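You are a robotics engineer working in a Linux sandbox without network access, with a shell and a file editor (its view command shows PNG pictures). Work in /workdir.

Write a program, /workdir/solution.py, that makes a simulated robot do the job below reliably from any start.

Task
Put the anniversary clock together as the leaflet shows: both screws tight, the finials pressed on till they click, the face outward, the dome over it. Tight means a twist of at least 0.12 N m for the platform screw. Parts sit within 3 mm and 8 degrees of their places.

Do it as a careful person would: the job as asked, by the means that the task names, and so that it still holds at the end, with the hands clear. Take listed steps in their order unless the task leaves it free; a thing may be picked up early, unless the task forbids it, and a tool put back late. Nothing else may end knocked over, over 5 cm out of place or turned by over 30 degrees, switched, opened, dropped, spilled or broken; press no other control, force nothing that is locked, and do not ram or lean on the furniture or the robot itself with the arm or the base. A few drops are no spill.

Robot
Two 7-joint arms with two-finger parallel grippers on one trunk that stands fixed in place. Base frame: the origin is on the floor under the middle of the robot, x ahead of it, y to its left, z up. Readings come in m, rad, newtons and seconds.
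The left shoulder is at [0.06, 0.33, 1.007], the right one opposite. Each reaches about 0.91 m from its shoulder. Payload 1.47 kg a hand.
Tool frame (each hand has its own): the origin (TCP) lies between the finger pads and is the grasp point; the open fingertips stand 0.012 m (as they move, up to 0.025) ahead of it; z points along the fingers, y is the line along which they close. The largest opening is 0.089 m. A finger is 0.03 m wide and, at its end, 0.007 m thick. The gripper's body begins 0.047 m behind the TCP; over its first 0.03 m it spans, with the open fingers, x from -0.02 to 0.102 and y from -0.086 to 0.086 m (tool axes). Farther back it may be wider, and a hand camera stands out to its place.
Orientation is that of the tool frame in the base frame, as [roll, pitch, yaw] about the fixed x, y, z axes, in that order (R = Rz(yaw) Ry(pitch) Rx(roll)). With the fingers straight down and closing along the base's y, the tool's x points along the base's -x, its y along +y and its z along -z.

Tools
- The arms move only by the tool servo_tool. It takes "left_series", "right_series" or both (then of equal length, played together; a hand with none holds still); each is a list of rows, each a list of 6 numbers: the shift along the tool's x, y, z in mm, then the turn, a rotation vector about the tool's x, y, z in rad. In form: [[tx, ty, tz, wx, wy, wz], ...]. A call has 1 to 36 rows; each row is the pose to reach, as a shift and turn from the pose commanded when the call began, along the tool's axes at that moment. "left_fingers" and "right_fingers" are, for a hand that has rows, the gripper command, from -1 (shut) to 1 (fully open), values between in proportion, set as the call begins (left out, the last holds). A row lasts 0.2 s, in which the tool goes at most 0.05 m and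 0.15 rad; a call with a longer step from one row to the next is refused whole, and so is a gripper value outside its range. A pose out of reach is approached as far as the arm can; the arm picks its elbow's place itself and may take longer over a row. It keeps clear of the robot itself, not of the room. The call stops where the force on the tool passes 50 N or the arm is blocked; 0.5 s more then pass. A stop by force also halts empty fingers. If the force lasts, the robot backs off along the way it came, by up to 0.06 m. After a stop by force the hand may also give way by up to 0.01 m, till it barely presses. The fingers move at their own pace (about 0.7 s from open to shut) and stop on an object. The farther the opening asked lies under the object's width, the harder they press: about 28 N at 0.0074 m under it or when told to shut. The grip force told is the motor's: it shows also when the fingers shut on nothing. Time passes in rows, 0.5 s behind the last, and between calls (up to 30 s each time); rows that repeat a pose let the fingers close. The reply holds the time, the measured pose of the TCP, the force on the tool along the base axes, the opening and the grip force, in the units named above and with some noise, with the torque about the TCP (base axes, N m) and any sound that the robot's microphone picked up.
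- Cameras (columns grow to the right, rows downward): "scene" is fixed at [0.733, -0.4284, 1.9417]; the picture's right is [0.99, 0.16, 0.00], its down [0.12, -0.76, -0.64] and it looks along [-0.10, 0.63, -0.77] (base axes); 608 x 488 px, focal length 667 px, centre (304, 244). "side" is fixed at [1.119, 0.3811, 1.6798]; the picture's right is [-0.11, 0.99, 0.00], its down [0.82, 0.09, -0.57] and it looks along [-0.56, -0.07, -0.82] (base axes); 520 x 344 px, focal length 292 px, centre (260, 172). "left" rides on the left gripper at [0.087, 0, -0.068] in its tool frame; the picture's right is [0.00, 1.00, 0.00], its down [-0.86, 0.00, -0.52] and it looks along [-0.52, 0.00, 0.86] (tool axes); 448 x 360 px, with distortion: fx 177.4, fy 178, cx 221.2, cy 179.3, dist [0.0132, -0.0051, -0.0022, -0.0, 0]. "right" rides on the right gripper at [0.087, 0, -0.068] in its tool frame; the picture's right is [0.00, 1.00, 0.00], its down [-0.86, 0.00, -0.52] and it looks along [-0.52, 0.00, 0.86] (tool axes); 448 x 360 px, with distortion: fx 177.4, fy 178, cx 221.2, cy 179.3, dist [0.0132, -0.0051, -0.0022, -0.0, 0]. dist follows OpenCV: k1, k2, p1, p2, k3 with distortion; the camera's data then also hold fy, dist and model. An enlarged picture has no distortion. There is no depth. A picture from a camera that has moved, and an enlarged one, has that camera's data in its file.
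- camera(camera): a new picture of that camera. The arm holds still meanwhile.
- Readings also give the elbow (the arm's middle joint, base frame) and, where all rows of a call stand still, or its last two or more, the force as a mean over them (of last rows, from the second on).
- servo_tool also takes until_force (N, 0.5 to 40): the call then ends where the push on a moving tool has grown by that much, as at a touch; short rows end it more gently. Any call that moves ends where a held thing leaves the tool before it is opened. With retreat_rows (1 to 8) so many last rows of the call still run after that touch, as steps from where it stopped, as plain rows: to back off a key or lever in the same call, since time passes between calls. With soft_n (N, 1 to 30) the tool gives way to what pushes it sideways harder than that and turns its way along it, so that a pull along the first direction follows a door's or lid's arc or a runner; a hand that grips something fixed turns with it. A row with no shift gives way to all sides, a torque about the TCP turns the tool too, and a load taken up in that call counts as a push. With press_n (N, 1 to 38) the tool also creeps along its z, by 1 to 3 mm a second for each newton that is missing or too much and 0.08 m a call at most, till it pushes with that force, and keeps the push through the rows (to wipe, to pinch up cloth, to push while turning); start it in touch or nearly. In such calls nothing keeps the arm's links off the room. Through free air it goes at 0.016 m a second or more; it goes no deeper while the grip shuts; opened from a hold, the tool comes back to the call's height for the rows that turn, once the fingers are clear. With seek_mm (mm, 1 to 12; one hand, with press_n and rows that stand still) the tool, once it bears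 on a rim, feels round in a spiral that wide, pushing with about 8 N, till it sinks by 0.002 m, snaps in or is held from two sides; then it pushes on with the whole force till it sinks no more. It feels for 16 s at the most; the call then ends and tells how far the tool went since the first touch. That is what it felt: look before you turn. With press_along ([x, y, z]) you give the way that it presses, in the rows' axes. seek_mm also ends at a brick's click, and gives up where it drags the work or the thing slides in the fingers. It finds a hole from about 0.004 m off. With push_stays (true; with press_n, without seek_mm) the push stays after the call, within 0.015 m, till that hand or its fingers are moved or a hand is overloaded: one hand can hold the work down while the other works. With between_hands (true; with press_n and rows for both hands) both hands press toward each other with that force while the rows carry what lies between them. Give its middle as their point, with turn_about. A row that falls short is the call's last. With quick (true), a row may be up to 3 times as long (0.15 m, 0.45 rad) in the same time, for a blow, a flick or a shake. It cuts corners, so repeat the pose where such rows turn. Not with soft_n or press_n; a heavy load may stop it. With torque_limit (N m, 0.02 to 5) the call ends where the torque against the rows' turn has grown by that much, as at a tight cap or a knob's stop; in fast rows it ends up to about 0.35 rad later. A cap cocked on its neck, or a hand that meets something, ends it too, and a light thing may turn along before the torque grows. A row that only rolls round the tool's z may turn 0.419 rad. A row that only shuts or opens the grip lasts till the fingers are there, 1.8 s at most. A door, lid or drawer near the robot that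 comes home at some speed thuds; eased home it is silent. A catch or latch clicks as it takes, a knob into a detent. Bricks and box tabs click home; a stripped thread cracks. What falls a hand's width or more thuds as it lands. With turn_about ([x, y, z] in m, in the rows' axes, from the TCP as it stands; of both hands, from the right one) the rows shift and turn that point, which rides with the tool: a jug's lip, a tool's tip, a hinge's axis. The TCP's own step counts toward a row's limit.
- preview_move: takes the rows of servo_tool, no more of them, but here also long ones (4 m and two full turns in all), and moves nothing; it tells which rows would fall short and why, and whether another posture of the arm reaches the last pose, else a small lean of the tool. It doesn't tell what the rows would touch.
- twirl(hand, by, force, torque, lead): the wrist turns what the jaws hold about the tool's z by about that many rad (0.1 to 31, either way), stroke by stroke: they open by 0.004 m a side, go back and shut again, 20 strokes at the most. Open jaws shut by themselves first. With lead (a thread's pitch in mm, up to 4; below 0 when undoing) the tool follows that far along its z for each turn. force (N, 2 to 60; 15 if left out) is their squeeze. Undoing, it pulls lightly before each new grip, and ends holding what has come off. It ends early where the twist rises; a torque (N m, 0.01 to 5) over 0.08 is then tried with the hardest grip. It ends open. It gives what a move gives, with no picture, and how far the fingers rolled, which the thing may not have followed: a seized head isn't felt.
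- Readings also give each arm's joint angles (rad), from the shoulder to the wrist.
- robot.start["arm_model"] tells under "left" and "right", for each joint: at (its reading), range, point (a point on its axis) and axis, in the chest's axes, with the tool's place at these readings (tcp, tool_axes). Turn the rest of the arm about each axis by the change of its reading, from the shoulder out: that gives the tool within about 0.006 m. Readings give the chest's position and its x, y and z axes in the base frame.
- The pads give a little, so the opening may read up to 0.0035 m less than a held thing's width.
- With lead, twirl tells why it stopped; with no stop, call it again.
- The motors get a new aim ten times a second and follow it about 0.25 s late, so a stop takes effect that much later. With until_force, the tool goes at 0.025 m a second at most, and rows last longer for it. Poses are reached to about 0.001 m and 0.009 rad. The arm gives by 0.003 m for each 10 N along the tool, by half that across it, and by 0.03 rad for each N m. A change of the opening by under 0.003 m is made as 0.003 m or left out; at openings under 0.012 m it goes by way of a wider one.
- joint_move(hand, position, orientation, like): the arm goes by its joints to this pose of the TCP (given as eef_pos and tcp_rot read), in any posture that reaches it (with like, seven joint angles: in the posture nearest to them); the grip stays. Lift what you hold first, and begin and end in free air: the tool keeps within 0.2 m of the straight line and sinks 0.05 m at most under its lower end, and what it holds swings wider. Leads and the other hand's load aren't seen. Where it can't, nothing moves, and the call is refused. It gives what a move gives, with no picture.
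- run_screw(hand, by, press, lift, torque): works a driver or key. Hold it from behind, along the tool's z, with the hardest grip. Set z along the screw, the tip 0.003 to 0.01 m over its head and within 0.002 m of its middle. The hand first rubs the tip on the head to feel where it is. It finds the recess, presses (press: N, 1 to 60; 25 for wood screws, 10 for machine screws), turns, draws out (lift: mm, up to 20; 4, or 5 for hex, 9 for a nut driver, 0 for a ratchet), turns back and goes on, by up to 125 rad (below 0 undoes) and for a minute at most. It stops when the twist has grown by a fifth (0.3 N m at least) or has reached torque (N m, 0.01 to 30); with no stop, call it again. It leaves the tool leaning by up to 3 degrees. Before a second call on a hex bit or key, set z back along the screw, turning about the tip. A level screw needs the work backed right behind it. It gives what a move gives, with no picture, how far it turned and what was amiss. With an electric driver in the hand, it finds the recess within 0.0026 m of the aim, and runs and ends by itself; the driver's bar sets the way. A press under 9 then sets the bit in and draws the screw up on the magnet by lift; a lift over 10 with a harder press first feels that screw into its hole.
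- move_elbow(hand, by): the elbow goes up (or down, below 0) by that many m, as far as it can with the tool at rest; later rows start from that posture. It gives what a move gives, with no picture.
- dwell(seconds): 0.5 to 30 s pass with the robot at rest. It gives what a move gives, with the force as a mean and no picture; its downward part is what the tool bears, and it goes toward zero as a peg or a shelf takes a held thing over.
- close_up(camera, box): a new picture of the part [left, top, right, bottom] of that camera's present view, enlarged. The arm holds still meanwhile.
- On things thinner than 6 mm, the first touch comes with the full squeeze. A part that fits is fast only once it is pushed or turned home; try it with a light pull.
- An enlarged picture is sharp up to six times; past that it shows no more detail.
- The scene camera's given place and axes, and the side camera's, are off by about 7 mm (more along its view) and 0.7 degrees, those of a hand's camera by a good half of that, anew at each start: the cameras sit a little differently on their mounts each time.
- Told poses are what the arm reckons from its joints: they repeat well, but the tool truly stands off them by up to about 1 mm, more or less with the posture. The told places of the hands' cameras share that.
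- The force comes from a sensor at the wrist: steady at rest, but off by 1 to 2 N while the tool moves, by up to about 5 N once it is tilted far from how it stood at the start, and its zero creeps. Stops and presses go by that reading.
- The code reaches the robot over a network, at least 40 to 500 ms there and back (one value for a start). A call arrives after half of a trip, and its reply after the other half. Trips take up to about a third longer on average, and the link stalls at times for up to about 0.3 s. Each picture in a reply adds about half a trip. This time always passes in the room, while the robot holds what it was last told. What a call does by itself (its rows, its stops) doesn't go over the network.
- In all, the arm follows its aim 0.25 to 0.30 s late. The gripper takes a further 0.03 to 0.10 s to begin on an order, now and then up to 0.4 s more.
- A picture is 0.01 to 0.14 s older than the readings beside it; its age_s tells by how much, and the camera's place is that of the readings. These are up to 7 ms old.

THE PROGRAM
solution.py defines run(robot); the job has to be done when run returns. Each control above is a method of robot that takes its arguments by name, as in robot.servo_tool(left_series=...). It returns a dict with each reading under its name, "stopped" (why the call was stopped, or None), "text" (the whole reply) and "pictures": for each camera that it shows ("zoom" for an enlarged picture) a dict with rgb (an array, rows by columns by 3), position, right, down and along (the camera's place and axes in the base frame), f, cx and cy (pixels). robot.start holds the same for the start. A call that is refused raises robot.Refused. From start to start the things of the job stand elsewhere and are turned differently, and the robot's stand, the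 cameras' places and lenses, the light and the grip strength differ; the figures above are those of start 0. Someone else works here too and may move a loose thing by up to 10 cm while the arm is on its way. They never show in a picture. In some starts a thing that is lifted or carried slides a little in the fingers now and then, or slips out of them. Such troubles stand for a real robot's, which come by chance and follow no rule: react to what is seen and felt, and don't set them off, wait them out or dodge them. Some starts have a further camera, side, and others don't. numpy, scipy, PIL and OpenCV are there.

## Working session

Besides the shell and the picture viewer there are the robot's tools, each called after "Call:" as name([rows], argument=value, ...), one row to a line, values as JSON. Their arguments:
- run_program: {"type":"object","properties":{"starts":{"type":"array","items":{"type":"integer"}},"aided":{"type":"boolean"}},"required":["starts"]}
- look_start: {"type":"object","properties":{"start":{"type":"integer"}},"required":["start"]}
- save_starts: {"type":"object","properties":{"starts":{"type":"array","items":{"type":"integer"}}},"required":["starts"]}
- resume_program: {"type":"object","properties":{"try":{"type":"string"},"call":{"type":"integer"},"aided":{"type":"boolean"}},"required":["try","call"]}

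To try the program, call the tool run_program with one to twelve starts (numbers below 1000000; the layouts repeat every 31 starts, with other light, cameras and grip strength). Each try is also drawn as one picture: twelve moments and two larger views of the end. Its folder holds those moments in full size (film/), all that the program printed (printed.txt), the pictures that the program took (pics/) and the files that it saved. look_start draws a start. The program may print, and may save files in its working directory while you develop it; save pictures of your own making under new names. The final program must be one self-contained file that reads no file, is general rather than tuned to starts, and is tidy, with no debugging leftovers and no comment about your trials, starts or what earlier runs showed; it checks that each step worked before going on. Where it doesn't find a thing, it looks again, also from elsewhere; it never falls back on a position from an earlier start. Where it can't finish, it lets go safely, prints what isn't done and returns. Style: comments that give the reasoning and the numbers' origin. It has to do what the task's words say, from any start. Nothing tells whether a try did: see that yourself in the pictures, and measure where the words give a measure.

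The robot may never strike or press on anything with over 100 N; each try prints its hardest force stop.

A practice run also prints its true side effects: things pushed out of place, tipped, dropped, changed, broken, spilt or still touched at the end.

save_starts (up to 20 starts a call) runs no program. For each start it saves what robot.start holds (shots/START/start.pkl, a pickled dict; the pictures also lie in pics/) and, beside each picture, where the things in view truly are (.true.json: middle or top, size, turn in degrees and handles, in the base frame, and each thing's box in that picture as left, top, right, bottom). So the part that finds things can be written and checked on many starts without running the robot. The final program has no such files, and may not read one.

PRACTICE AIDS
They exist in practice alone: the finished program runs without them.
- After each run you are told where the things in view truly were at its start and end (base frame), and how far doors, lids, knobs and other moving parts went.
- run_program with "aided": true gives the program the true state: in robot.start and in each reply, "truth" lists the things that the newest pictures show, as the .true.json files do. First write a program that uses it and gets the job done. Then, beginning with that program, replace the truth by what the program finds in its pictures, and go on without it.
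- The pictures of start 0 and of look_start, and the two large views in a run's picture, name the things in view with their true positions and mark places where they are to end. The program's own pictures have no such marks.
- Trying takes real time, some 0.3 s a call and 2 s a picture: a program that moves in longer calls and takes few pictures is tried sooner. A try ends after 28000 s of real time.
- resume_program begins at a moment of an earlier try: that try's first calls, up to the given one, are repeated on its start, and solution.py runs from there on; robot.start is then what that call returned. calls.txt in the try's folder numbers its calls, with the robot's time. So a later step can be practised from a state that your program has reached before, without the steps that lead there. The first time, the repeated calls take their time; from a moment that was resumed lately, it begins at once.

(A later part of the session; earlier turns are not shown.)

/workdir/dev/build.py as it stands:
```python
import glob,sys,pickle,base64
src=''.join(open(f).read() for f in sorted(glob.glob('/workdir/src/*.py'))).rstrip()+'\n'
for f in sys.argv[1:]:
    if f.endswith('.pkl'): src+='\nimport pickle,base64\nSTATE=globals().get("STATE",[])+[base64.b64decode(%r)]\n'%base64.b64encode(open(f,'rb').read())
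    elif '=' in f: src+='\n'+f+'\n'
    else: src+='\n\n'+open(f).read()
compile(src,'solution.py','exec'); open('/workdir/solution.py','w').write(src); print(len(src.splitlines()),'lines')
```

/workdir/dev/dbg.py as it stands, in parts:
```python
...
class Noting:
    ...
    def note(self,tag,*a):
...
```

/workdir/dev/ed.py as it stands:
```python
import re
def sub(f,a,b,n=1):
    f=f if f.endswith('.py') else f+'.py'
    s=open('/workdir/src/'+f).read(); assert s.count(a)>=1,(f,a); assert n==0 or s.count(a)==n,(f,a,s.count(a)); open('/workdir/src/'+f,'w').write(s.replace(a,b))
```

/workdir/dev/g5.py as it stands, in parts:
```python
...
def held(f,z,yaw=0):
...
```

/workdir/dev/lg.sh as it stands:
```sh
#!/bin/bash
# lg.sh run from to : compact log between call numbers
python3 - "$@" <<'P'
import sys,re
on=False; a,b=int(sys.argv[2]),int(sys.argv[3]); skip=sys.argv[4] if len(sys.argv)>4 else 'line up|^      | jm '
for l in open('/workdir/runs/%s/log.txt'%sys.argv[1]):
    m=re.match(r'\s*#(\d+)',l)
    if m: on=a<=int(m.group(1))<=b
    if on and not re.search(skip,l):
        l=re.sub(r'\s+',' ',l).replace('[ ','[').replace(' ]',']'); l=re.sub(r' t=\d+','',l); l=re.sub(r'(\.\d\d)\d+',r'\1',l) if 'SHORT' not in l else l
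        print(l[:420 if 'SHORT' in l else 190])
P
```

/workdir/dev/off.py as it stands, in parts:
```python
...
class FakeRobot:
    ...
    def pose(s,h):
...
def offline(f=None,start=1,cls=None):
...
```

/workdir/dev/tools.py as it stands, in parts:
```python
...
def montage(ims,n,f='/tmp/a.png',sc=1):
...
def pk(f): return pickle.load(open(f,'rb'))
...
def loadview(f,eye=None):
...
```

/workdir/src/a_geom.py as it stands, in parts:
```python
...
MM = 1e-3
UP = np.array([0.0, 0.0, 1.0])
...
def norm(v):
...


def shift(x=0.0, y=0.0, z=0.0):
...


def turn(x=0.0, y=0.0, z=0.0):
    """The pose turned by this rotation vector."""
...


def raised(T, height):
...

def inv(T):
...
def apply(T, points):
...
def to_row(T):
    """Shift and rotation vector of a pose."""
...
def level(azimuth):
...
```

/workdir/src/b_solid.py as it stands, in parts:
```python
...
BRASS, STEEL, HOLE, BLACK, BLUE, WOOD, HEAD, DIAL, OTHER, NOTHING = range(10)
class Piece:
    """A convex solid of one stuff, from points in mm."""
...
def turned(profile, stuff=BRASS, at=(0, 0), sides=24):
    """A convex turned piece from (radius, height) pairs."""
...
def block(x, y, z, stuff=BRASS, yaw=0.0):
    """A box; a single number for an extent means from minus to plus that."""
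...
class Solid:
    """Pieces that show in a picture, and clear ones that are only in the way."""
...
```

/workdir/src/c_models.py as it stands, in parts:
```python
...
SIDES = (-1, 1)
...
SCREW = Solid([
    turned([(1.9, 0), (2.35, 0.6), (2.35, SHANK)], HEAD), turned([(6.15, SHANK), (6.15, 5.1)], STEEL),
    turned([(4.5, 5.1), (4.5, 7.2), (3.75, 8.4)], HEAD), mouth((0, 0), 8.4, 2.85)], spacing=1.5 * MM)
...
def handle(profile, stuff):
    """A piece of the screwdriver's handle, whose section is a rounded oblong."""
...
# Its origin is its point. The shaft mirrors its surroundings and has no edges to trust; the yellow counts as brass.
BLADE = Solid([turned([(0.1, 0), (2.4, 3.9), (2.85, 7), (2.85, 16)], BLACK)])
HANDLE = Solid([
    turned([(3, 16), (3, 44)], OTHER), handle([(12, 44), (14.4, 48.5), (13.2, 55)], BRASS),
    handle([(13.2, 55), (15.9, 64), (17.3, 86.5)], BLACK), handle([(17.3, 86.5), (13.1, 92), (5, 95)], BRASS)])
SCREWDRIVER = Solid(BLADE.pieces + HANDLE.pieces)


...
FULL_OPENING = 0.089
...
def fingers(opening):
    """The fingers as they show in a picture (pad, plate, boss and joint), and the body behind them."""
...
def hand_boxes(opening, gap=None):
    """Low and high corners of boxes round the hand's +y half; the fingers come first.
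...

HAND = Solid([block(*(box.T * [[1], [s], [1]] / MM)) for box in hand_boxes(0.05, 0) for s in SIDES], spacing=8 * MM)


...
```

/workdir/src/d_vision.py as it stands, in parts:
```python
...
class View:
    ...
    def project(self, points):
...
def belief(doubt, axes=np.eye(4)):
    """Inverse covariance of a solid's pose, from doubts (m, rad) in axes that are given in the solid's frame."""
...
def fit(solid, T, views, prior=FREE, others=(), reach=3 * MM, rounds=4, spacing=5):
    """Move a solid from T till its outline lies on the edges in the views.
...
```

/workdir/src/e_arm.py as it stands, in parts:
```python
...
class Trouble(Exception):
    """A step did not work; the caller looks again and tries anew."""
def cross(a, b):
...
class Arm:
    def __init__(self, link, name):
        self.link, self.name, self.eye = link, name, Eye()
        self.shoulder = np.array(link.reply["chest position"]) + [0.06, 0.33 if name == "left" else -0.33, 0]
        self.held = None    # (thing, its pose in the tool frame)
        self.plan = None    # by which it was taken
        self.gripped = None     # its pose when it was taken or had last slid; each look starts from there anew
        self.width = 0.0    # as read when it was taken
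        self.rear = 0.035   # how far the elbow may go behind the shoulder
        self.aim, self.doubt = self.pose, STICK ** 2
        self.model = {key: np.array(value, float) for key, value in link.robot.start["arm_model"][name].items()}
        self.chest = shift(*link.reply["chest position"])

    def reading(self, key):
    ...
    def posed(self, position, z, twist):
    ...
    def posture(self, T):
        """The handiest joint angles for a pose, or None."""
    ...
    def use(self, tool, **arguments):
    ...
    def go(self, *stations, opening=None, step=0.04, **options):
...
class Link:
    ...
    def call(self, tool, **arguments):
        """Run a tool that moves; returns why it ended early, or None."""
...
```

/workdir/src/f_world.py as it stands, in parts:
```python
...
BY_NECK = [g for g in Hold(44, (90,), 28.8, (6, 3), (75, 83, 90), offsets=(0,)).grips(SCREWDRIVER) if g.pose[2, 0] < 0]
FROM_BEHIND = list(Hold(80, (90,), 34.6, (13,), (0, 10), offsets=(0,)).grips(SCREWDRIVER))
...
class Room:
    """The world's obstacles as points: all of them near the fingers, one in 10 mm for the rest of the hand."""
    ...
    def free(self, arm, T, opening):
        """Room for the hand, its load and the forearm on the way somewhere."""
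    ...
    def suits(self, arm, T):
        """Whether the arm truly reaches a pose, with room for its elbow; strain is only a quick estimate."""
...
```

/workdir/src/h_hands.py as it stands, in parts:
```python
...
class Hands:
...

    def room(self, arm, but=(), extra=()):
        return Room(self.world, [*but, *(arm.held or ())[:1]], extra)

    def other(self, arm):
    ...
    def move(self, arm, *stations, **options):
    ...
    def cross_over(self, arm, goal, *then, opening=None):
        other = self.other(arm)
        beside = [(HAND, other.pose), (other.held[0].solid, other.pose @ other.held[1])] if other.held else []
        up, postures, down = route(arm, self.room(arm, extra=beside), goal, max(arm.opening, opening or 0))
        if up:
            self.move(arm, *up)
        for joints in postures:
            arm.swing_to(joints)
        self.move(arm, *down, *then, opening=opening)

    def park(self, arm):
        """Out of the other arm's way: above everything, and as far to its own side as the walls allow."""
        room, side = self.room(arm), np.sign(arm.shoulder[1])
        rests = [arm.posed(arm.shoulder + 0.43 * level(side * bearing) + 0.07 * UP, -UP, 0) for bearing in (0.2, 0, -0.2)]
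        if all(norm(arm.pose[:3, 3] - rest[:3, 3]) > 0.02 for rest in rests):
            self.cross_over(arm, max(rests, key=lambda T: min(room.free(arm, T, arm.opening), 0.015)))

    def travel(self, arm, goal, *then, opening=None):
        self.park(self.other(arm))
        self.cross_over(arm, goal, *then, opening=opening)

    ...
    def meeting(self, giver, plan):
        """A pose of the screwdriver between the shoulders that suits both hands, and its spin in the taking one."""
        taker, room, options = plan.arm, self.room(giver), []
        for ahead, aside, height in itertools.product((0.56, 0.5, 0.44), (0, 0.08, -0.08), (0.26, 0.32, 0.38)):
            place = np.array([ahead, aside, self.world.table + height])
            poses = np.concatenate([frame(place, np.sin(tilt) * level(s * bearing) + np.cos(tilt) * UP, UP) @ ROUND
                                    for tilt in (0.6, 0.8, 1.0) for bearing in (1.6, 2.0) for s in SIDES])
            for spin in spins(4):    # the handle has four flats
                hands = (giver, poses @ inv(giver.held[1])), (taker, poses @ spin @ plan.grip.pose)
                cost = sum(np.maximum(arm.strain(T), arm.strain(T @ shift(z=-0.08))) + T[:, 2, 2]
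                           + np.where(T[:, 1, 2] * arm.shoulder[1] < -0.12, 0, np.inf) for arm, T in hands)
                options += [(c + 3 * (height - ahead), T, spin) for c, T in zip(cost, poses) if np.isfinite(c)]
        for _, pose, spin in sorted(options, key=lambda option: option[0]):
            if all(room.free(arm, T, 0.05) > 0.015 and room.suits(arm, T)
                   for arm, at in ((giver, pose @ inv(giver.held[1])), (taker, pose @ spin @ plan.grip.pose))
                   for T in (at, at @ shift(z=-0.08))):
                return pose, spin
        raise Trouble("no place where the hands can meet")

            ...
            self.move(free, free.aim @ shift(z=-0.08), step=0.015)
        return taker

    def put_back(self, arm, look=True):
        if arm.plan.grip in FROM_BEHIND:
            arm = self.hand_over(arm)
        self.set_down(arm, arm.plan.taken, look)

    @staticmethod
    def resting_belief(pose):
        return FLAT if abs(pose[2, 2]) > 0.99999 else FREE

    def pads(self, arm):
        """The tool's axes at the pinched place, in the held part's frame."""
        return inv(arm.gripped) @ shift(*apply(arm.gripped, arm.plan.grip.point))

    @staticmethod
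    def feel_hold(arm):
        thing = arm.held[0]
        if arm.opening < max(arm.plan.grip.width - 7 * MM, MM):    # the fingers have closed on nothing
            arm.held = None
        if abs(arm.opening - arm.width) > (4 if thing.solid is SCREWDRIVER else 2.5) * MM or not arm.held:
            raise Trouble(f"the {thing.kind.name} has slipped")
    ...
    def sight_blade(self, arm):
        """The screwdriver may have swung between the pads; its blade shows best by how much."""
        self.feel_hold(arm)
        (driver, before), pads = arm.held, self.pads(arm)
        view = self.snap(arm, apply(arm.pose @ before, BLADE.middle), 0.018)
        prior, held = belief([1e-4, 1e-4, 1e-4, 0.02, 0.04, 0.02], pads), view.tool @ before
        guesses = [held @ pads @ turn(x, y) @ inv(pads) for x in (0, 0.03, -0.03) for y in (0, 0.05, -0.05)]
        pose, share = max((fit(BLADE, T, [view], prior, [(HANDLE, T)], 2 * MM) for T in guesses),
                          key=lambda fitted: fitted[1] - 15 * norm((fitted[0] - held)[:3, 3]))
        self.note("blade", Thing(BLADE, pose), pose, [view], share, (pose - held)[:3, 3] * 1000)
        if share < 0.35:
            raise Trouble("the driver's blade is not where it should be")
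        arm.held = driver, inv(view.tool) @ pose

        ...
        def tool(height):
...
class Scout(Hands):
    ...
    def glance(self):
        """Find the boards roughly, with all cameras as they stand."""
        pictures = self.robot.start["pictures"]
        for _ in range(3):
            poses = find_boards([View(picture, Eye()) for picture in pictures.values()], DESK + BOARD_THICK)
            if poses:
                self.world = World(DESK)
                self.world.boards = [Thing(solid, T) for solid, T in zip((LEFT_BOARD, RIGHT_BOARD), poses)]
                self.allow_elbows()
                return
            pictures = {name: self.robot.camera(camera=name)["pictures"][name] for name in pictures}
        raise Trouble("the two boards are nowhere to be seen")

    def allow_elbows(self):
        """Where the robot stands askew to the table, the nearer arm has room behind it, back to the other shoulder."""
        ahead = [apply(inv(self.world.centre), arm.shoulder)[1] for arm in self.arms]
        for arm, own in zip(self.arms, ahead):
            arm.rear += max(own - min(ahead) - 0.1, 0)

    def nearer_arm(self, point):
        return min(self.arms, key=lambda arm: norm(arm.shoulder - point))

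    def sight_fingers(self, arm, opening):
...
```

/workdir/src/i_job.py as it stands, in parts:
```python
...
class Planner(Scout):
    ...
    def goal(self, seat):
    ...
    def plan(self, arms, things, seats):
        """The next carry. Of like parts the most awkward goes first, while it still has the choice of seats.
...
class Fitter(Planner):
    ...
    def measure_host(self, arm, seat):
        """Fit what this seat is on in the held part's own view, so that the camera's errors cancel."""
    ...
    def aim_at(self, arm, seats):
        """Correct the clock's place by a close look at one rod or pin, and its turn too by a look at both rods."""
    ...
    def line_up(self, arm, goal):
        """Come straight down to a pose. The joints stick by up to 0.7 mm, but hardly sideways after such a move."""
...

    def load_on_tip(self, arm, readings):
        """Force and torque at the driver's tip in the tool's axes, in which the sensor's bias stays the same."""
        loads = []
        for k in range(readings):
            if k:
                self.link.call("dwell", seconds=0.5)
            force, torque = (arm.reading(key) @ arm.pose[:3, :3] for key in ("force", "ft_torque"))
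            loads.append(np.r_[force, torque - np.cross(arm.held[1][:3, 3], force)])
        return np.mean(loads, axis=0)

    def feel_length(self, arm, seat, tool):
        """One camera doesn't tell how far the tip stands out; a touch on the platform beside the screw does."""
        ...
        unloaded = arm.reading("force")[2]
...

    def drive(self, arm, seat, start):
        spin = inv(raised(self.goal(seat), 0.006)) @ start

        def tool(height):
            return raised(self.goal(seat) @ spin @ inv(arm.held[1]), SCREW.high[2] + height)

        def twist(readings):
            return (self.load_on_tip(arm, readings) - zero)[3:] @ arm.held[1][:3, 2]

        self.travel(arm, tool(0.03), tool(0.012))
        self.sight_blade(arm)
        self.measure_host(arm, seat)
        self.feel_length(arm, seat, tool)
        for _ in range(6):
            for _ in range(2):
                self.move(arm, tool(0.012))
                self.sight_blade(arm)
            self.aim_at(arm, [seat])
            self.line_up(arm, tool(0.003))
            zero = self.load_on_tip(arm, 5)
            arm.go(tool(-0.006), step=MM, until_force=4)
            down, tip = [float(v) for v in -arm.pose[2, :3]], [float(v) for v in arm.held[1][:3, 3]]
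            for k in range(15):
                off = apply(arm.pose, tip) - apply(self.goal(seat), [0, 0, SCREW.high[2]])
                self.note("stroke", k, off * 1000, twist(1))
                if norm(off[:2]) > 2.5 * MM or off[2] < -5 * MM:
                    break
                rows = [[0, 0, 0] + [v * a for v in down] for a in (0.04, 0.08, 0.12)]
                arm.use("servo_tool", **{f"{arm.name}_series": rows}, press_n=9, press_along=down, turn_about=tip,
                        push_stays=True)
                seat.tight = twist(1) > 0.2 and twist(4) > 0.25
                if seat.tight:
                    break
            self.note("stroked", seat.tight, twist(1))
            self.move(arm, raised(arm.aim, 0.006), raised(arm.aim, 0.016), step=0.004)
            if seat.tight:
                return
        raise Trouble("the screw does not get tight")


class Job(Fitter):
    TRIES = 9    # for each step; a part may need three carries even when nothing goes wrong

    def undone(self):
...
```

View /tmp/a.png

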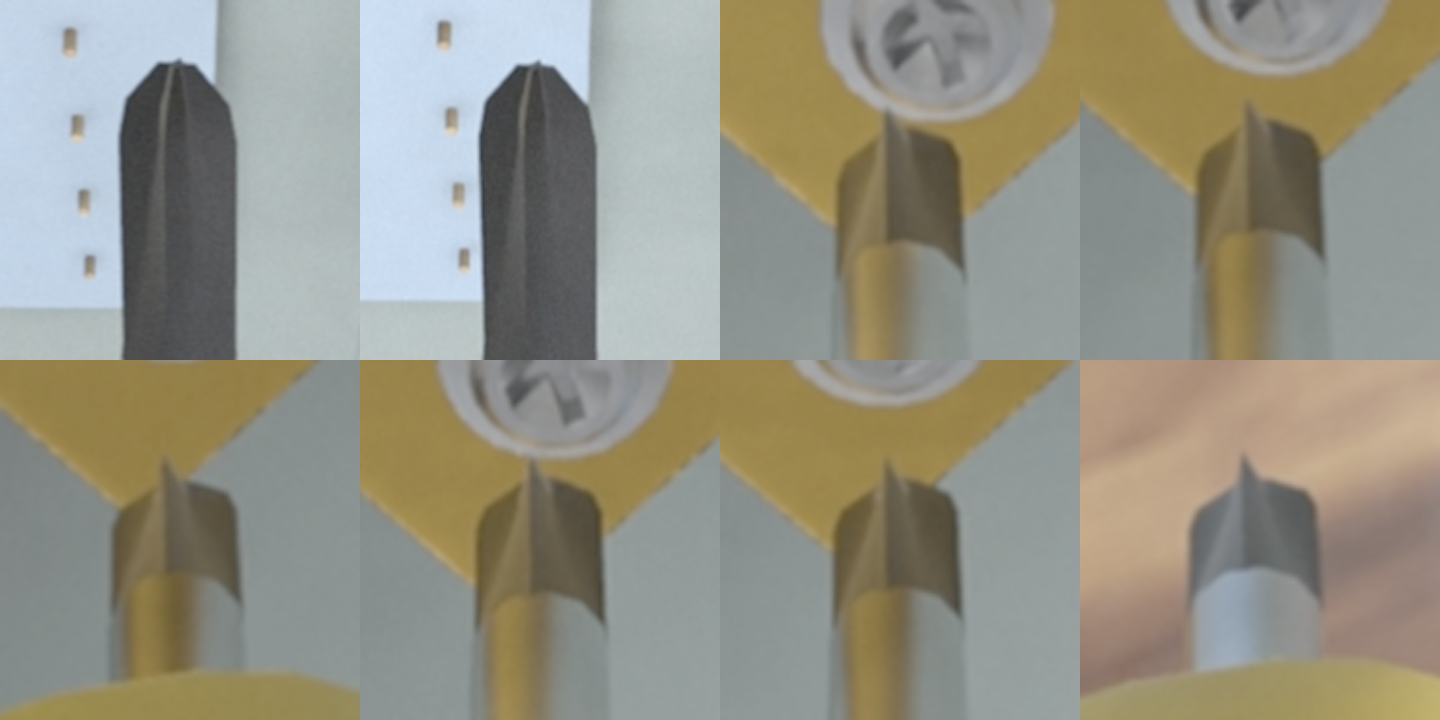

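```bash
cd /workdir; cat > /tmp/e.py <<'P'
exec(open('/workdir/dev/ed.py').read())
sub('c_models','''BLADE = Solid([turned([(0.1, 0), (2.4, 3.9), (2.85, 7), (2.85, 16)], BLACK)])
''','''WING = [(0.95, 0), (2.6, 2.1), (2.9, 4.3), (2.9, 16)]
''')
sub('c_models','''    turned([(3, 16), (3, 44)], OTHER), handle([(12, 44)''','''    turned([(3, 17), (3, 44)], OTHER), handle([(12, 44)''')
sub('c_models','''SCREWDRIVER = Solid(BLADE.pieces + HANDLE.pieces)
''','''SCREWDRIVER = Solid([turned(WING, BLACK), *HANDLE.pieces])
# Between the pads its spin is known, for the wings stand square to the handle's flats.
BLADE = Solid([turned([(0.6, 0), (1.3, 4), (2.85, 14), (2.85, 16)], BLACK), turned([(2.95, 16), (2.95, 17)], STEEL),
               *[Piece(apply(turn(z=spin), [(s * r, t * 0.3, z) for r, z in WING for s in SIDES for t in SIDES]), BLACK)
                 for spin in (0, np.pi / 2)]])
''')
P
python /tmp/e.py; export OMP_NUM_THREADS=1; cat > /tmp/b.py <<'P'
exec(open('/workdir/dev/off.py').read())
ims=[]
for f in sorted(glob.glob('runs/052_start4/n*_blade*.pkl')):
    d=pk(f); v=loadview(f); v.eye.offset=d['off']; v.hidden_by=[(fingers(d['w']),v.tool)]
    before=d['held'][0][1]; g=(BY_NECK if d['arm']=='right' else FROM_BEHIND)[0]
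    g=min(BY_NECK+FROM_BEHIND,key=lambda g:norm(to_row(g.pose@before)*[1,1,1,.1,.1,.1])); nominal=inv(g.pose); pads=inv(nominal)@shift(*apply(nominal,g.point))
    prior=belief([1e-4,1e-4,1e-4,.02,.04,.02],pads); held=v.tool@nominal; res=[]
    for y in (0,.03,-.03,.06,-.06):
        T=held@pads@turn(0,y)@inv(pads); T,sh=fit(BLADE,T,[v],prior,[(HANDLE,T)],2*MM,spacing=3); res.append((sh,T))
    print(f[-22:-16],' '.join('%.2f(%.1f,%.1f)'%(sh,*((inv(v.tool)@T-nominal)[:3,3]*1000)[:2]) for sh,T in res))
    T=max(res,key=lambda r:r[0])[1]; im=overlay2(v,[(BLADE,T)],[(HANDLE,T)]); c=v.project(apply(T,[0,0,.006])); ims.append(cv2.resize(cv2.getRectSubPix(im,(110,110),tuple(c)),None,fx=2,fy=2))
montage(ims[::2][:18],6)
P
python /tmp/b.py
```

```text
4/n070 0.97(-0.1,0.3) 0.98(-0.0,0.4) 0.97(-0.2,0.3) 0.98(0.1,0.4) 0.97(-0.2,0.3)
4/n071 0.63(0.5,-0.9) 0.56(0.3,-0.9) 0.62(0.4,-0.9) 0.37(6.0,-0.9) 0.25(-2.6,-0.7)
4/n072 0.61(0.1,-1.0) 0.53(0.0,-1.1) 0.64(0.1,-1.0) 0.33(7.3,-1.2) 0.48(-0.5,-1.0)
4/n073 0.70(0.1,-1.0) 0.70(-0.3,-1.0) 0.72(0.1,-1.0) 0.41(7.1,-1.0) 0.73(-0.1,-1.0)
4/n074 0.72(-1.4,-1.1) 0.39(1.5,-1.3) 0.74(-1.2,-1.1) 0.31(5.9,-1.1) 0.71(-1.3,-1.1)
4/n075 0.79(-1.5,-1.1) 0.30(4.3,-1.2) 0.77(-1.3,-1.1) 0.49(6.2,-1.1) 0.74(-1.3,-1.1)
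4/n076 0.37(0.2,-1.5) 0.38(4.2,-1.4) 0.65(-2.9,-1.4) 0.29(3.9,-1.4) 0.70(-2.8,-1.4)
4/n077 0.38(0.8,-1.5) 0.42(4.2,-1.2) 0.67(-2.8,-1.4) 0.41(4.2,-1.1) 0.70(-2.8,-1.4)
4/n079 0.34(1.6,-1.3) 0.32(1.4,-1.4) 0.41(-1.6,-1.5) 0.20(5.4,-1.3) 0.75(-5.0,-1.3)
4/n079 0.40(1.7,-1.3) 0.28(2.3,-1.0) 0.60(-5.1,-1.4) 0.27(2.4,-0.9) 0.74(-5.0,-1.3)
4/n081 0.31(-0.3,-1.2) 0.26(3.4,-1.0) 0.35(-3.3,-1.4) 0.26(3.2,-1.1) 0.64(-6.6,-1.2)
4/n081 0.25(-0.2,-1.1) 0.24(4.1,-0.8) 0.32(-0.3,-1.2) 0.26(3.9,-0.8) 0.68(-6.7,-1.2)
4/n083 0.14(-1.9,-0.0) 0.18(4.9,-0.9) 0.25(-2.6,-1.3) 0.30(5.5,-0.7) 0.35(-2.6,-1.3)
4/n083 0.26(-0.7,-1.3) 0.68(5.4,-1.3) 0.27(-0.6,-1.3) 0.71(5.4,-1.3) 0.25(-0.7,-1.3)
4/n085 0.53(3.6,-1.1) 0.72(4.0,-1.1) 0.22(-1.4,1.7) 0.73(4.0,-1.2) 0.09(-5.3,0.1)
4/n098 0.99(-0.1,0.0) 0.99(-0.0,0.1) 0.99(-0.2,0.0) 0.98(0.1,0.1) 0.99(-0.2,0.0)
4/n100 0.77(-0.0,-0.5) 0.78(-0.2,-0.5) 0.79(-0.1,-0.5) 0.33(5.4,-0.7) 0.79(-0.2,-0.5)
4/n101 0.72(0.1,-0.5) 0.65(-0.0,-0.6) 0.72(0.0,-0.5) 0.47(7.0,-0.6) 0.69(-0.1,-0.5)
4/n101 0.77(-0.1,-0.5) 0.77(-0.3,-0.5) 0.76(-0.1,-0.5) 0.55(7.3,-0.5) 0.75(-0.2,-0.5)
4/n103 0.72(-0.1,-0.5) 0.44(1.8,-0.6) 0.75(-0.1,-0.5) 0.44(7.5,-0.5) 0.76(-0.2,-0.5)
4/n103 0.77(-0.3,-0.5) 0.84(-0.4,-0.5) 0.82(-0.3,-0.5) 0.49(7.5,-0.4) 0.81(-0.3,-0.5)
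4/n105 0.72(-1.9,-0.7) 0.30(2.4,-0.9) 0.75(-1.8,-0.7) 0.35(5.6,-0.7) 0.73(-1.8,-0.7)
4/n106 0.67(-1.9,-0.7) 0.45(5.5,-0.7) 0.69(-1.8,-0.7) 0.43(5.6,-0.6) 0.72(-1.9,-0.7)
4/n107 0.33(0.6,-1.0) 0.31(4.3,-0.9) 0.75(-2.9,-0.9) 0.27(4.5,-0.8) 0.79(-2.9,-0.9)
4/n108 0.32(1.3,-1.0) 0.33(4.1,-0.9) 0.71(-3.0,-0.9) 0.23(3.7,-1.0) 0.73(-3.0,-0.9)
4/n110 0.45(2.3,-1.0) 0.35(2.4,-0.9) 0.65(-4.5,-1.0) 0.25(4.8,-0.7) 0.74(-4.5,-1.0)
4/n110 0.41(2.3,-0.9) 0.37(2.3,-0.8) 0.83(-4.7,-1.0) 0.24(3.5,-0.7) 0.71(-4.6,-1.0)
4/n111 0.32(1.1,-1.2) 0.30(0.7,-1.3) 0.32(-2.4,-1.4) 0.22(4.1,-0.5) 0.58(-5.6,-1.2)
4/n112 0.35(1.0,-1.2) 0.24(0.8,-1.2) 0.34(-2.3,-1.3) 0.26(4.7,-0.8) 0.56(-5.6,-1.1)
4/n113 0.21(-0.9,-1.4) 0.08(2.1,0.7) 0.30(-0.6,-1.4) 0.00(4.8,-0.0) 0.67(-6.9,-1.4)
```

View /tmp/a.png

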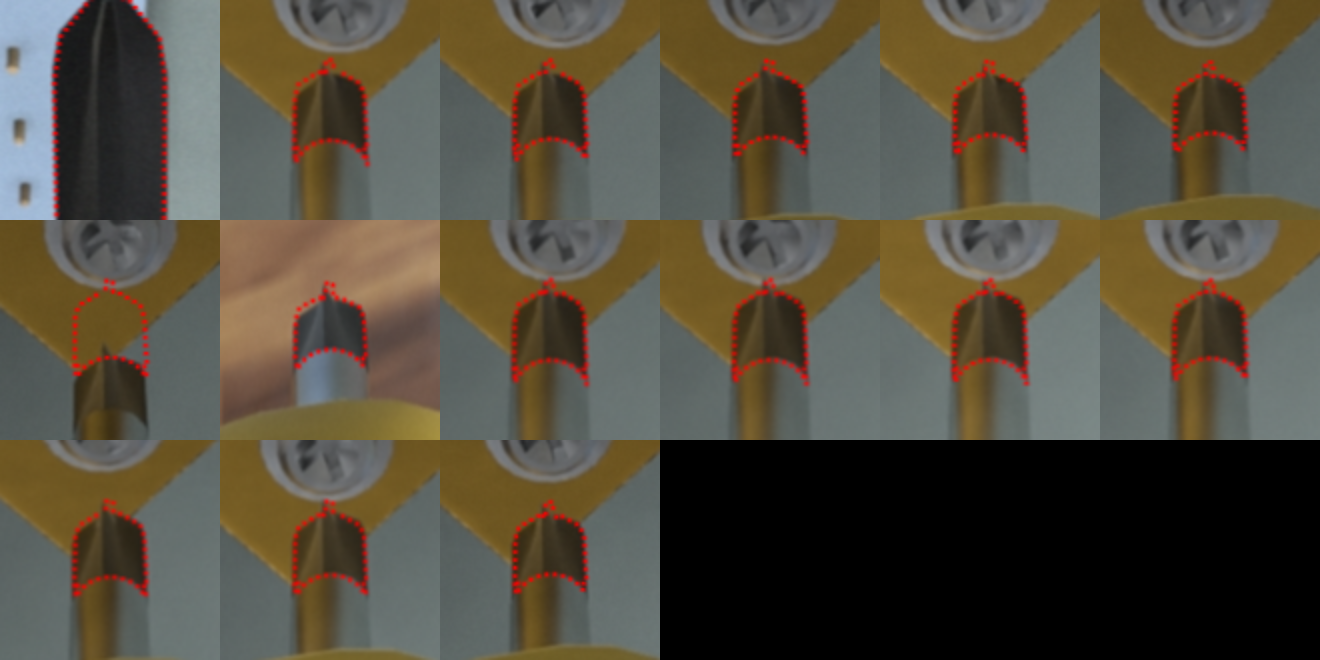

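```bash
cd /workdir; cat > /tmp/e.py <<'P'
exec(open('/workdir/dev/ed.py').read())
sub('h_hands','''        guesses = [held @ pads @ turn(x, y) @ inv(pads) for x in (0, 0.03, -0.03) for y in (0, 0.05, -0.05)]
        pose, share = max((fit(BLADE, T, [view], prior, [(HANDLE, T)], 2 * MM) for T in guesses),
                          key=lambda fitted: fitted[1] - 15 * norm((fitted[0] - held)[:3, 3]))
''','''        guesses = [held @ pads @ turn(x, y) @ inv(pads) for x in (-0.015, 0.015) for y in np.arange(-0.12, 0.13, 0.03)]
        pose, share = max((fit(BLADE, T, [view], prior, [(HANDLE, T)], 2 * MM, spacing=3) for T in guesses),
                          key=lambda fitted: fitted[1] - 10 * norm((fitted[0] - held)[:3, 3]))
''')
sub('h_hands','''        if share < 0.35:
            raise Trouble("the driver's blade''','''        if share < 0.42:
            raise Trouble("the driver's blade''')
sub('h_hands','BLADE.middle), 0.018)','BLADE.middle), 0.02)')
s=open('/workdir/src/i_job.py').read()
a=s.index('    def drive(self'); b=s.index('class Job')
s=s[:a]+'''    def drive(self, arm, seat, start):
        spin = inv(raised(self.goal(seat), 0.006)) @ start

        def tool(height):
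            return raised(self.goal(seat) @ spin @ inv(arm.held[1]), SCREW.high[2] + height)

        self.travel(arm, tool(0.03), tool(0.012))
        self.sight_blade(arm)
        self.measure_host(arm, seat)
        self.feel_length(arm, seat, tool)
        for _ in range(5):
            for _ in range(2):
                self.move(arm, tool(0.012))
                self.sight_blade(arm)
            self.aim_at(arm, [seat])
            self.line_up(arm, tool(0.003))
            zero = self.load_on_tip(arm, 5)
            arm.go(tool(-0.006), step=MM, until_force=3)
            seat.tight = self.stroke(arm, apply(self.goal(seat), [0, 0, SCREW.high[2]]), zero)
            self.move(arm, raised(arm.aim, 0.006), raised(arm.aim, 0.016), step=0.004)
            if seat.tight:
                return
        raise Trouble("the screw does not get tight")

    def stroke(self, arm, head, zero):
        """Press the tip on the head and turn. Within a quarter turn its wings drop in; then the twist must rise."""
        tip, axis = arm.held[1][:3, 3], arm.held[1][:3, 2]
        unloaded = (arm.pose[:3, :3] @ zero[:3])[2]
        for press, step in [(3, 0), (6, 0), (9, 0)] + [(9, 0.13)] * 14:
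            off = apply(arm.pose, tip) - head
            if norm(off[:2]) > 3.5 * MM or off[2] < -6 * MM:
                return False
            # Under load the arm gives sideways, which would swing the driver between the pads; so each step steers back.
            row = np.r_[-0.8 * (off * [1, 1, 0]) @ arm.pose[:3, :3] / MM, -step * axis]
            arm.use("servo_tool", **{f"{arm.name}_series": [(row * k / 3).tolist() for k in (1, 2, 3)]},
                    press_n=max(unloaded + press, 1), press_along=(-axis).tolist(), turn_about=tip.tolist(), push_stays=True)
            self.note("stroke", (apply(arm.pose, tip) - head) * 1000, self.load_on_tip(arm, 1)[:3] - zero[:3], (self.load_on_tip(arm, 1) - zero)[3:] @ axis)
            # Twice what is asked for, as the sensor is noisy; at 0.3 N m the whole clock would begin to turn.
            if all((self.load_on_tip(arm, readings) - zero)[3:] @ axis > least for readings, least in ((1, 0.18), (4, 0.22))):
                return True
        return False


'''+s[b:]
open('/workdir/src/i_job.py','w').write(s)
P
python /tmp/e.py; python dev/build.py dev/dbg.py runs/049_start4/s0684_tightenthescrews.pkl runs/049_start16/s0795_tightenthescrews.pkl KEEP=1 MAXT=1
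```

```text
2770 lines
```

Call:
resume_program(try="049_start4", call=684)

```text
start 4: the program ran to its end; ended at 1263 s after 192 calls; force stops 0; side effects: none; picture: runs/053_start4/film.png
truly, at the start (base frame, m): clock base middle [0.669, 0.175, 0.788], turned 78.0 degrees; pendulum middle [0.657, 0.439, 0.778], turned 103.0 degrees; pendulum weight middle [0.569, 0.639, 0.748], turned -36.0 degrees; pendulum weight middle [0.554, 0.465, 0.756], turned 30.0 degrees; pendulum weight middle [0.598, 0.596, 0.756], turned -27.0 degrees; pendulum weight middle [0.541, 0.43, 0.748], turned 111.0 degrees; pillar middle [0.66, 0.58, 0.781], turned -90.0 degrees; pillar middle [0.66, 0.52, 0.781], turned -90.0 degrees; platform middle [0.77, 0.559, 0.764], turned -81.0 degrees; clock movement middle [0.597, -0.233, 0.769], turned -84.0 degrees; clock face middle [0.765, 0.415, 0.776], turned -90.0 degrees; clear dome middle [0.77, -0.112, 0.845], turned -82.0 degrees; platform screw middle [0.671, -0.247, 0.752], turned -120.0 degrees; finial middle [0.596, -0.128, 0.754], turned -3.0 degrees; finial middle [0.653, -0.209, 0.754], turned 55.0 degrees; stubby screwdriver middle [0.555, -0.055, 0.764], turned -89.0 degrees
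truly, at the end (base frame, m): clock base middle [0.668, 0.177, 0.788], turned 77.0 degrees; pendulum middle [0.668, 0.176, 0.797], turned 169.0 degrees; pendulum weight middle [0.686, 0.189, 0.784], turned -121.0 degrees; pendulum weight middle [0.655, 0.195, 0.784], turned -74.0 degrees; pendulum weight middle [0.68, 0.157, 0.784], turned -51.0 degrees; pendulum weight middle [0.649, 0.164, 0.784], turned 102.0 degrees; pillar middle [0.659, 0.136, 0.798], turned -134.0 degrees; pillar middle [0.677, 0.217, 0.798], turned -117.0 degrees; platform middle [0.668, 0.176, 0.837], turned 77.0 degrees; clock movement middle [0.597, -0.233, 0.769], turned -84.0 degrees; clock face middle [0.765, 0.415, 0.776], turned -90.0 degrees; clear dome middle [0.77, -0.112, 0.845], turned -82.0 degrees; platform screw middle [0.677, 0.218, 0.836], turned -88.0 degrees; platform screw middle [0.659, 0.136, 0.836], turned -87.0 degrees; finial middle [0.596, -0.129, 0.754], turned -91.0 degrees; finial middle [0.653, -0.21, 0.754], turned -32.0 degrees
While trying to fit the movement (1 to go): the left arm stopped: left hand out of reach, approached as far as the arm can.
Not done: fit the movement (1 to go); fit the finial (2 to go); fit the face (1 to go); fit the dome (1 to go).
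calls 876 t 1263 real 626
```

```bash
cd /workdir; dev/lg.sh 053_start4 715 900 '^      |line up' | cut -c1-420; cat runs/053_start4/printed.txt | tail -5; ls runs/053_start4 | grep -v '^n0'
```

```text
 #716 jm left dt 2.1 dq 1.02 dp 0.16 miss 0.02 0.6 [0.3 0.6 0. 1.3 0. 1.3 0.9] 
#719 blade bit [659.8 134.5 859.7] tilt 0.5 0.74 [-0.11 -0.23 -0.04] 
#721 host base [668.1 176.1 787.7] tilt 0.1 0.86 [-0.35 0.56 0.04 0.05 -0.01 -0.] 
#724 length 0.17 [-1.3 1.2 2.8] -0.1 
#729 blade bit [659.6 135.6 858.6] tilt 0.4 0.76 [-0.19 -0.12 -0.04] 
#732 blade bit [659.5 135.5 859.3] tilt 0.4 0.78 [-0.06 -0.04 -0.05] 
#734 mark bit [659.6 134.7 835.3] tilt 0.1 0.78 [-0.11 -0.27 0.] 
#743 stroke [0.32 -0.39 -1.93] [-1.78 0.39 -4.49] 0.00 
#744 stroke [0.4 -0.24 -1.93] [-1.55 0.41 -5.39] 0.00 
#745 stroke [1.16 -0.07 -2.03] [-1.12 0.22 -8.59] 0.00 
#746 stroke [1.62 0.03 -2.02] [0.33 1.64 -8.67] 0.00 
#747 stroke [1.3 -0.28 -2.32] [0.24 0.4 -9.68] 0.00 
#748 stroke [0.32 -0.34 -2.32] [1.19 1.98 -7.16] -0.00 
#749 stroke [-0.51 0.17 -2.32] [0.99 0.75 -8.96] -0.00 
#750 stroke [-0.51 0.35 -2.33] [-1.5 0.63 -9.4] 0.00 
#751 stroke [-0.58 0.36 -2.33] [-1.48 0.15 -9.6] 0.00 
#752 stroke [-0.49 0.19 -2.43] [-1.69 0.85 -8.89] -0.00 
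#753 stroke [-0.28 0.03 -2.43] [-2.45 0.89 -8.9] -0.00 
#754 stroke [0.05 -0.08 -2.53] [-2.35 1.31 -7.91] -0.01 
#755 stroke [0.21 -0.35 -3.43] [-1.37 0.97 -8.29] 0.01 
#756 stroke [0.13 -0.51 -3.43] [-0.77 1.2 -9.39] 0.03 
#757 stroke [0.09 -0.44 -3.53] [-0.47 1.59 -9.59] 0.06 
#758 stroke [0.23 -0.22 -3.82] [0.41 0.89 -7.57] 0.09 
#759 stroke [0.24 -0.23 -3.82] [0.71 0.45 -7.76] 0.12 
#763 blade bit [661.3 135.8 860.3] tilt 1.7 0.78 [1.54 1.35 0.02] 
#766 blade bit [660.1 135.1 860.3] tilt 0.1 0.84 [-0.01 0.01 -0.01] 
#768 mark bit [659.3 134.5 835.3] tilt 0.1 0.85 [-0.25 -0.25 0.] 
#776 stroke [-0.14 -0.1 -2.34] [-0.97 -1.05 -4.02] 0.0 
#777 stroke [0.66 0.2 -2.44] [-1.6 -1.79 -5.3] 0.00 
#778 stroke [0.97 0.08 -2.84] [-0.64 -1.47 -8.84] -0.02 
#779 stroke [1.43 0.01 -3.74] [-0.63 -0.62 -7.63] 0.03 
#780 stroke [1.16 -0.26 -3.84] [-0.09 0.1 -8.74] 0.17 
#781 stroke [0.7 -0.48 -3.64] [0.33 0.33 -7.95] 0.20 
#785 stroke [0.08 -0.09 -4.04] [-0.39 0.3 -9.04] 0.30 
#789 stroke [-0.42 0.01 -4.14] [-0.34 0.21 -9.54] 0.36 
#793 stroke [-0.4 0.35 -4.14] [-1.11 -0.28 -8.02] 0.37 
 #799 jm left dt 1.9 dq 0.86 dp 0.09 miss 0.01 0.4 [0.2 0.6 0. 1.3 0. 1.3 1.] 
#802 blade bit [679.1 218.8 860.3] tilt 1.4 0.80 [1.43 0.44 -0.06] 
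#804 host base [667.8 176.2 787.6] tilt 0.1 0.91 [0.55 0.05 -0.06 -0.01 -0.02 -0.] 
#807 length -0.87 [-0.9 1.2 3.] -0.2 
#811 blade bit [677.5 218.5 858.4] tilt 0.6 0.72 [0.33 0.59 -0.03] 
#814 blade bit [677.2 218.6 858.9] tilt 0.2 0.84 [-0. -0.22 -0.05] 
#816 mark bit [676.2 216.6 835.2] tilt 0.1 0.78 [-0.19 -0.72 -0.] 
#823 stroke [0.7 0.06 -1.65] [-1.94 -0.76 -3.61] 0.00 
#824 stroke [1. 0.01 -3.35] [-1.43 0.83 -3.84] -0.01 
#825 stroke [1.12 0.15 -3.36] [-1.87 -0.03 -7.93] -0.00 
#826 stroke [1.41 0.16 -3.36] [-0.67 0.74 -8.78] 0.02 
#827 stroke [0.76 -0.05 -3.56] [0.31 1.28 -8.71] 0.03 
#828 stroke [-0.06 -0.26 -3.66] [0.45 1.25 -8.02] 0.05 
#829 stroke [-0.21 -0.03 -3.66] [0.19 1.92 -7.7] 0.07 
#830 stroke [-0.27 -0.06 -3.66] [-0.6 0.97 -8.58] 0.11 
#831 stroke [-0.35 0.04 -3.66] [-1.07 0.69 -9.77] 0.16 
#832 stroke [-0.48 0.22 -3.76] [-1.4 0.73 -9.96] 0.21 
#836 stroke [-0.33 0.31 -3.76] [-2.88 0.46 -9.1] 0.31 
 #842 jm left dt 1.9 dq 0.93 dp 0.21 miss 0.04 0.8 [0. 0.1 0.2 1.8 0.8 1.2 -0.1] 
#844 blade bit [561.7 6.1 1005.9] tilt 45.8 0.83 [1.98 -0.22 0.31] 
 #845 jm right dt 3.3 dq 1.69 dp 0.23 miss 0.04 0.4 [0.2 0.2 0.2 1.6 0.6 1.2 1.7] 
#848 grip screwdriver 0.02 0.02 [0.29 0.03 0.09 -1.23 -0.21 -1.18] 
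 #851 jm left dt 2.7 dq 0.80 dp 0.31 miss 0.01 1.3 [-0.2 -0.2 0. 1.9 0. 1.4 -0.] 
 #853 jm right dt 1.6 dq 0.63 dp 0.25 miss 0.02 0.8 [0.5 0.5 0. 1.8 0. 0.8 2.1] 
#855 blade bit [555.9 -94.1 772.5] tilt 86.1 0.97 [0.8 -0.26 2.63] 
#857 set down True [0.2 0.21 -1.08] 
#859 step fit the movement (1 to go) 
#859 plan movement left 0.12 left 1.08 direct [-13. 0. 37.48 -3034.55 0. -813.1] 
 #860 jm right dt 3.8 dq 2.02 dp 0.32 miss 0.02 0.5 [0.2 -0.2 -0. 1.9 -0. 1.4 0.] 
 #862 jm left dt 2.8 dq 0.99 dp 0.64 miss 0.01 1.6 [0.5 0.8 0.2 1.4 0.5 0.8 0.1] 
 #866 jm left dt 2.0 dq 0.47 dp 0.00 miss 0.03 0.6 [0.8 0.8 -0. 1.2 -0. 0.9 0.] 
 #867 jm left dt 2.3 dq 0.45 dp 0.00 miss 0.02 0.5 [1.1 0.8 -0.2 1.4 -0.5 0.8 -0.1] 
#870 examine movement [597.7 -232. 769.3] tilt 0.0 0.85 
#870 plan movement left 0.12 left 1.08 direct [-13. 0. 37.48 -3034.55 0. -813.1] 
 #871 SHORT left pos [0.5452, -0.1846, 0.8431] rot [-2.59, -0.009, -1.365] q [1.087, 0.812, -0.22, 1.356, -0.478, 0.805, -0.105] elbow [0.1849, 0.1161, 1.172] rows 2 [0.24 -10.87 -17.6 -0. 0. 0.] from [0.5452, -0.1848, 0.8363] [-2.59, -0.009, -1.365] [1.087, 0.824, -0.222, 1.356, -0.48, 0.794, -0.098] 
TROUBLE the left arm stopped: left hand out of reach, approached as far as the arm can ['work', 'bring', 'take', 'pick', 'travel', 'cross_over', 'move'] 
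 #876 SHORT left pos [0.4981, -0.1953, 0.9522] rot [-2.564, 0.005, -1.381] q [1.169, 0.621, -0.201, 1.358, -0.503, 1.016, -0.129] elbow [0.1532, 0.1392, 1.2151] rows 5 [1.14 -71.1 -115.46 0. 0. 0.] from [0.5041, -0.193, 0.9107] [-2.588, -0.011, -1.367] [1.154, 0.661, -0.208, 1.405, -0.487, 0.927, -0.094] 
While trying to fit the movement (1 to go): the left arm stopped: left hand out of reach, approached as far as the arm can.
Not done: fit the movement (1 to go); fit the finial (2 to go); fit the face (1 to go); fit the dome (1 to go).
calls 876 t 1263 real 626
calls.txt
film
film.png
log.txt
pics
printed.txt
q.pkl
s0684_tightenthescrews.pkl
s0859_movement1.pkl
solution.py
```

```bash
cd /workdir; cat > /tmp/e.py <<'P'
exec(open('/workdir/dev/ed.py').read())
sub('i_job','''            self.note("stroke", (apply(arm.pose, tip) - head) * 1000, self.load_on_tip(arm, 1)[:3] - zero[:3], (self.load_on_tip(arm, 1) - zero)[3:] @ axis)
            # Twice what is asked for, as the sensor is noisy; at 0.3 N m the whole clock would begin to turn.
            if all((self.load_on_tip(arm, readings) - zero)[3:] @ axis > least for readings, least in ((1, 0.18), (4, 0.22))):
''','''            self.note("stroke", (apply(arm.pose, tip) - head) * 1000, self.load_on_tip(arm)[:3] - zero[:3], (self.load_on_tip(arm) - zero)[3:] @ axis)
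            # Well over the 0.12 N m asked for; at 0.3 N m the whole clock would begin to turn.
            if (self.load_on_tip(arm) - zero)[3:] @ axis > 0.21:
''')
sub('i_job','''            zero = self.load_on_tip(arm, 5)
''','''            self.link.call("dwell", seconds=1)
            zero = self.load_on_tip(arm)
''')
s=open('/workdir/src/i_job.py').read()
a=s.index('    def load_on_tip'); b=s.index('    def feel_length')
s=s[:a]+'''    @staticmethod
    def load_on_tip(arm):
        """Force and torque at the driver's tip in the tool's axes, in which the sensor's bias stays the same."""
        force, torque = (arm.reading(key) @ arm.pose[:3, :3] for key in ("force", "ft_torque"))
        return np.r_[force, torque - np.cross(arm.held[1][:3, 3], force)]

'''+s[b:]
open('/workdir/src/i_job.py','w').write(s)
sub('c_models','''HAND = Solid([block(*(box.T * [[1], [s], [1]] / MM)) for box in hand_boxes(0.05, 0) for s in SIDES], spacing=8 * MM)
''','''# What one hand has to leave to the other; the robot stops by itself before their bodies meet.
HAND = Solid([block(16, 60, (-47, 25)), block((-75, 135), 105, (-150, -40)), block(75, 75, (-320, -150))], spacing=15 * MM)
''')
sub('e_arm','''        self.rear = 0.035 ''','''        self.rest = None    # where it waits while the other one works
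        self.rear = 0.035 ''')
sub('h_hands','''    def room(self, arm, but=(), extra=()):
        return Room(self.world, [*but, *(arm.held or ())[:1]], extra)
''','''    def room(self, arm, but=(), extra=None):
        """What is in this arm's way; unless told otherwise, the other hand is taken to be at rest."""
        return Room(self.world, [*but, *(arm.held or ())[:1]], [(HAND, self.other(arm).rest)] if extra is None else extra)
''')
sub('h_hands','''        beside = [(HAND, other.pose), (other.held[0].solid, other.pose @ other.held[1])] if other.held else []
''','''        beside = [(HAND, other.pose)] + [(thing.solid, other.pose @ pose) for thing, pose in filter(None, [other.held])]
''')
s=open('/workdir/src/h_hands.py').read()
a=s.index('    def park(self'); b=s.index('    def travel')
s=s[:a]+'''    def park(self, arm):
        if norm((arm.pose - arm.rest)[:3, 3]) > 0.02:
            self.cross_over(arm, arm.rest)

'''+s[b:]
open('/workdir/src/h_hands.py','w').write(s)
sub('h_hands','taker, room, options = plan.arm, self.room(giver), []','taker, room, options = plan.arm, self.room(giver, extra=()), []')
sub('h_hands','''    def allow_elbows(self):
        """Where the robot stands askew to the table, the nearer arm has room behind it, back to the other shoulder."""
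''','''    def settle_in(self):
        """Each hand rests above everything, and as far to its own side as the walls allow.

        Where the robot stands askew to the table, the nearer arm has room behind it, back to the other shoulder.
        """
''')
sub('h_hands','''            arm.rear += max(own - min(ahead) - 0.1, 0)
''','''            arm.rear += max(own - min(ahead) - 0.1, 0)
            rests = [arm.posed(arm.shoulder + 0.4 * level(np.sign(arm.shoulder[1]) * bearing) + 0.2 * UP, -UP, 0)
                     for bearing in np.arange(0.3, -0.45, -0.1)]
            arm.rest = max(rests, key=lambda T: min(self.room(arm, extra=()).free(arm, T, FULL_OPENING), 0.015))
''')
sub('h_hands','self.allow_elbows()','self.settle_in()')
P
python /tmp/e.py; sed -i 's/allow_elbows/settle_in/' dev/dbg.py; grep -l allow_elbows dev/*.py; export OMP_NUM_THREADS=1 OPENBLAS_NUM_THREADS=1; cat > /tmp/b.py <<'P'
exec(open('/workdir/dev/off.py').read())
print(len(HAND.cloud))
for s,f in [(s,'/workdir/dev/states/%d.pkl'%s) for s in (0,1,2,13,15)]+[(4,'runs/049_start4/s0149*'),(7,'runs/049_start7/s0*')]:
    try: j=offline(f,s)
    except Exception as e: print(s,e); continue
    print(s,len(j.room(j.arms[0]).coarse),[((a.rest[:3,3]*1000).round(),a.posture(a.rest),j.room(a).suits(a,a.rest), round(j.room(a).free(a,a.rest,.089),3)) for a in j.arms])
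P
python /tmp/b.py
```

```text
1566
0 8307 [(array([ 442.,  448., 1207.]), array([-0.3 , -0.16, -0.  ,  1.51,  0.  ,  1.79,  0.  ]), np.True_, np.float32(0.02)), (array([ 452., -250., 1207.]), array([ 0.2 , -0.16,  0.  ,  1.51,  0.  ,  1.79, -0.  ]), np.True_, np.float32(0.02))]
1 8362 [(array([ 442.,  448., 1207.]), array([-0.3 , -0.16, -0.  ,  1.51,  0.  ,  1.79,  0.  ]), np.True_, np.float32(0.02)), (array([ 458., -370., 1207.]), array([-0.1 , -0.16,  0.  ,  1.51, -0.  ,  1.79,  0.  ]), np.True_, np.float32(0.02))]
2 8250 [(array([ 442.,  448., 1207.]), array([-0.3 , -0.16, -0.  ,  1.51,  0.  ,  1.79, -0.  ]), np.True_, np.float32(0.02)), (array([ 458., -370., 1207.]), array([-0.1 , -0.16,  0.  ,  1.51, -0.  ,  1.79,  0.  ]), np.True_, np.float32(0.02))]
13 8406 [(array([ 442.,  448., 1207.]), array([-0.3 , -0.16, -0.  ,  1.51,  0.  ,  1.79,  0.  ]), np.True_, np.float32(0.02)), (array([ 442., -212., 1207.]), array([ 0.3 , -0.16,  0.  ,  1.51,  0.  ,  1.79,  0.  ]), np.True_, np.float32(0.02))]
15 8111 [(array([ 442.,  449., 1207.]), array([-0.3 , -0.16, -0.  ,  1.51,  0.  ,  1.79, -0.  ]), np.True_, np.float32(0.02)), (array([ 458., -370., 1207.]), array([-0.1 , -0.16, -0.  ,  1.51, -0.  ,  1.79, -0.  ]), np.True_, np.float32(0.02))]
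4 8368 [(array([ 442.,  448., 1207.]), array([-0.3 , -0.16,  0.  ,  1.51,  0.  ,  1.79, -0.  ]), np.True_, np.float32(0.02)), (array([ 452., -251., 1207.]), array([ 0.2 , -0.16, -0.  ,  1.51, -0.  ,  1.79,  0.  ]), np.True_, np.float32(0.02))]
7 list index out of range
```

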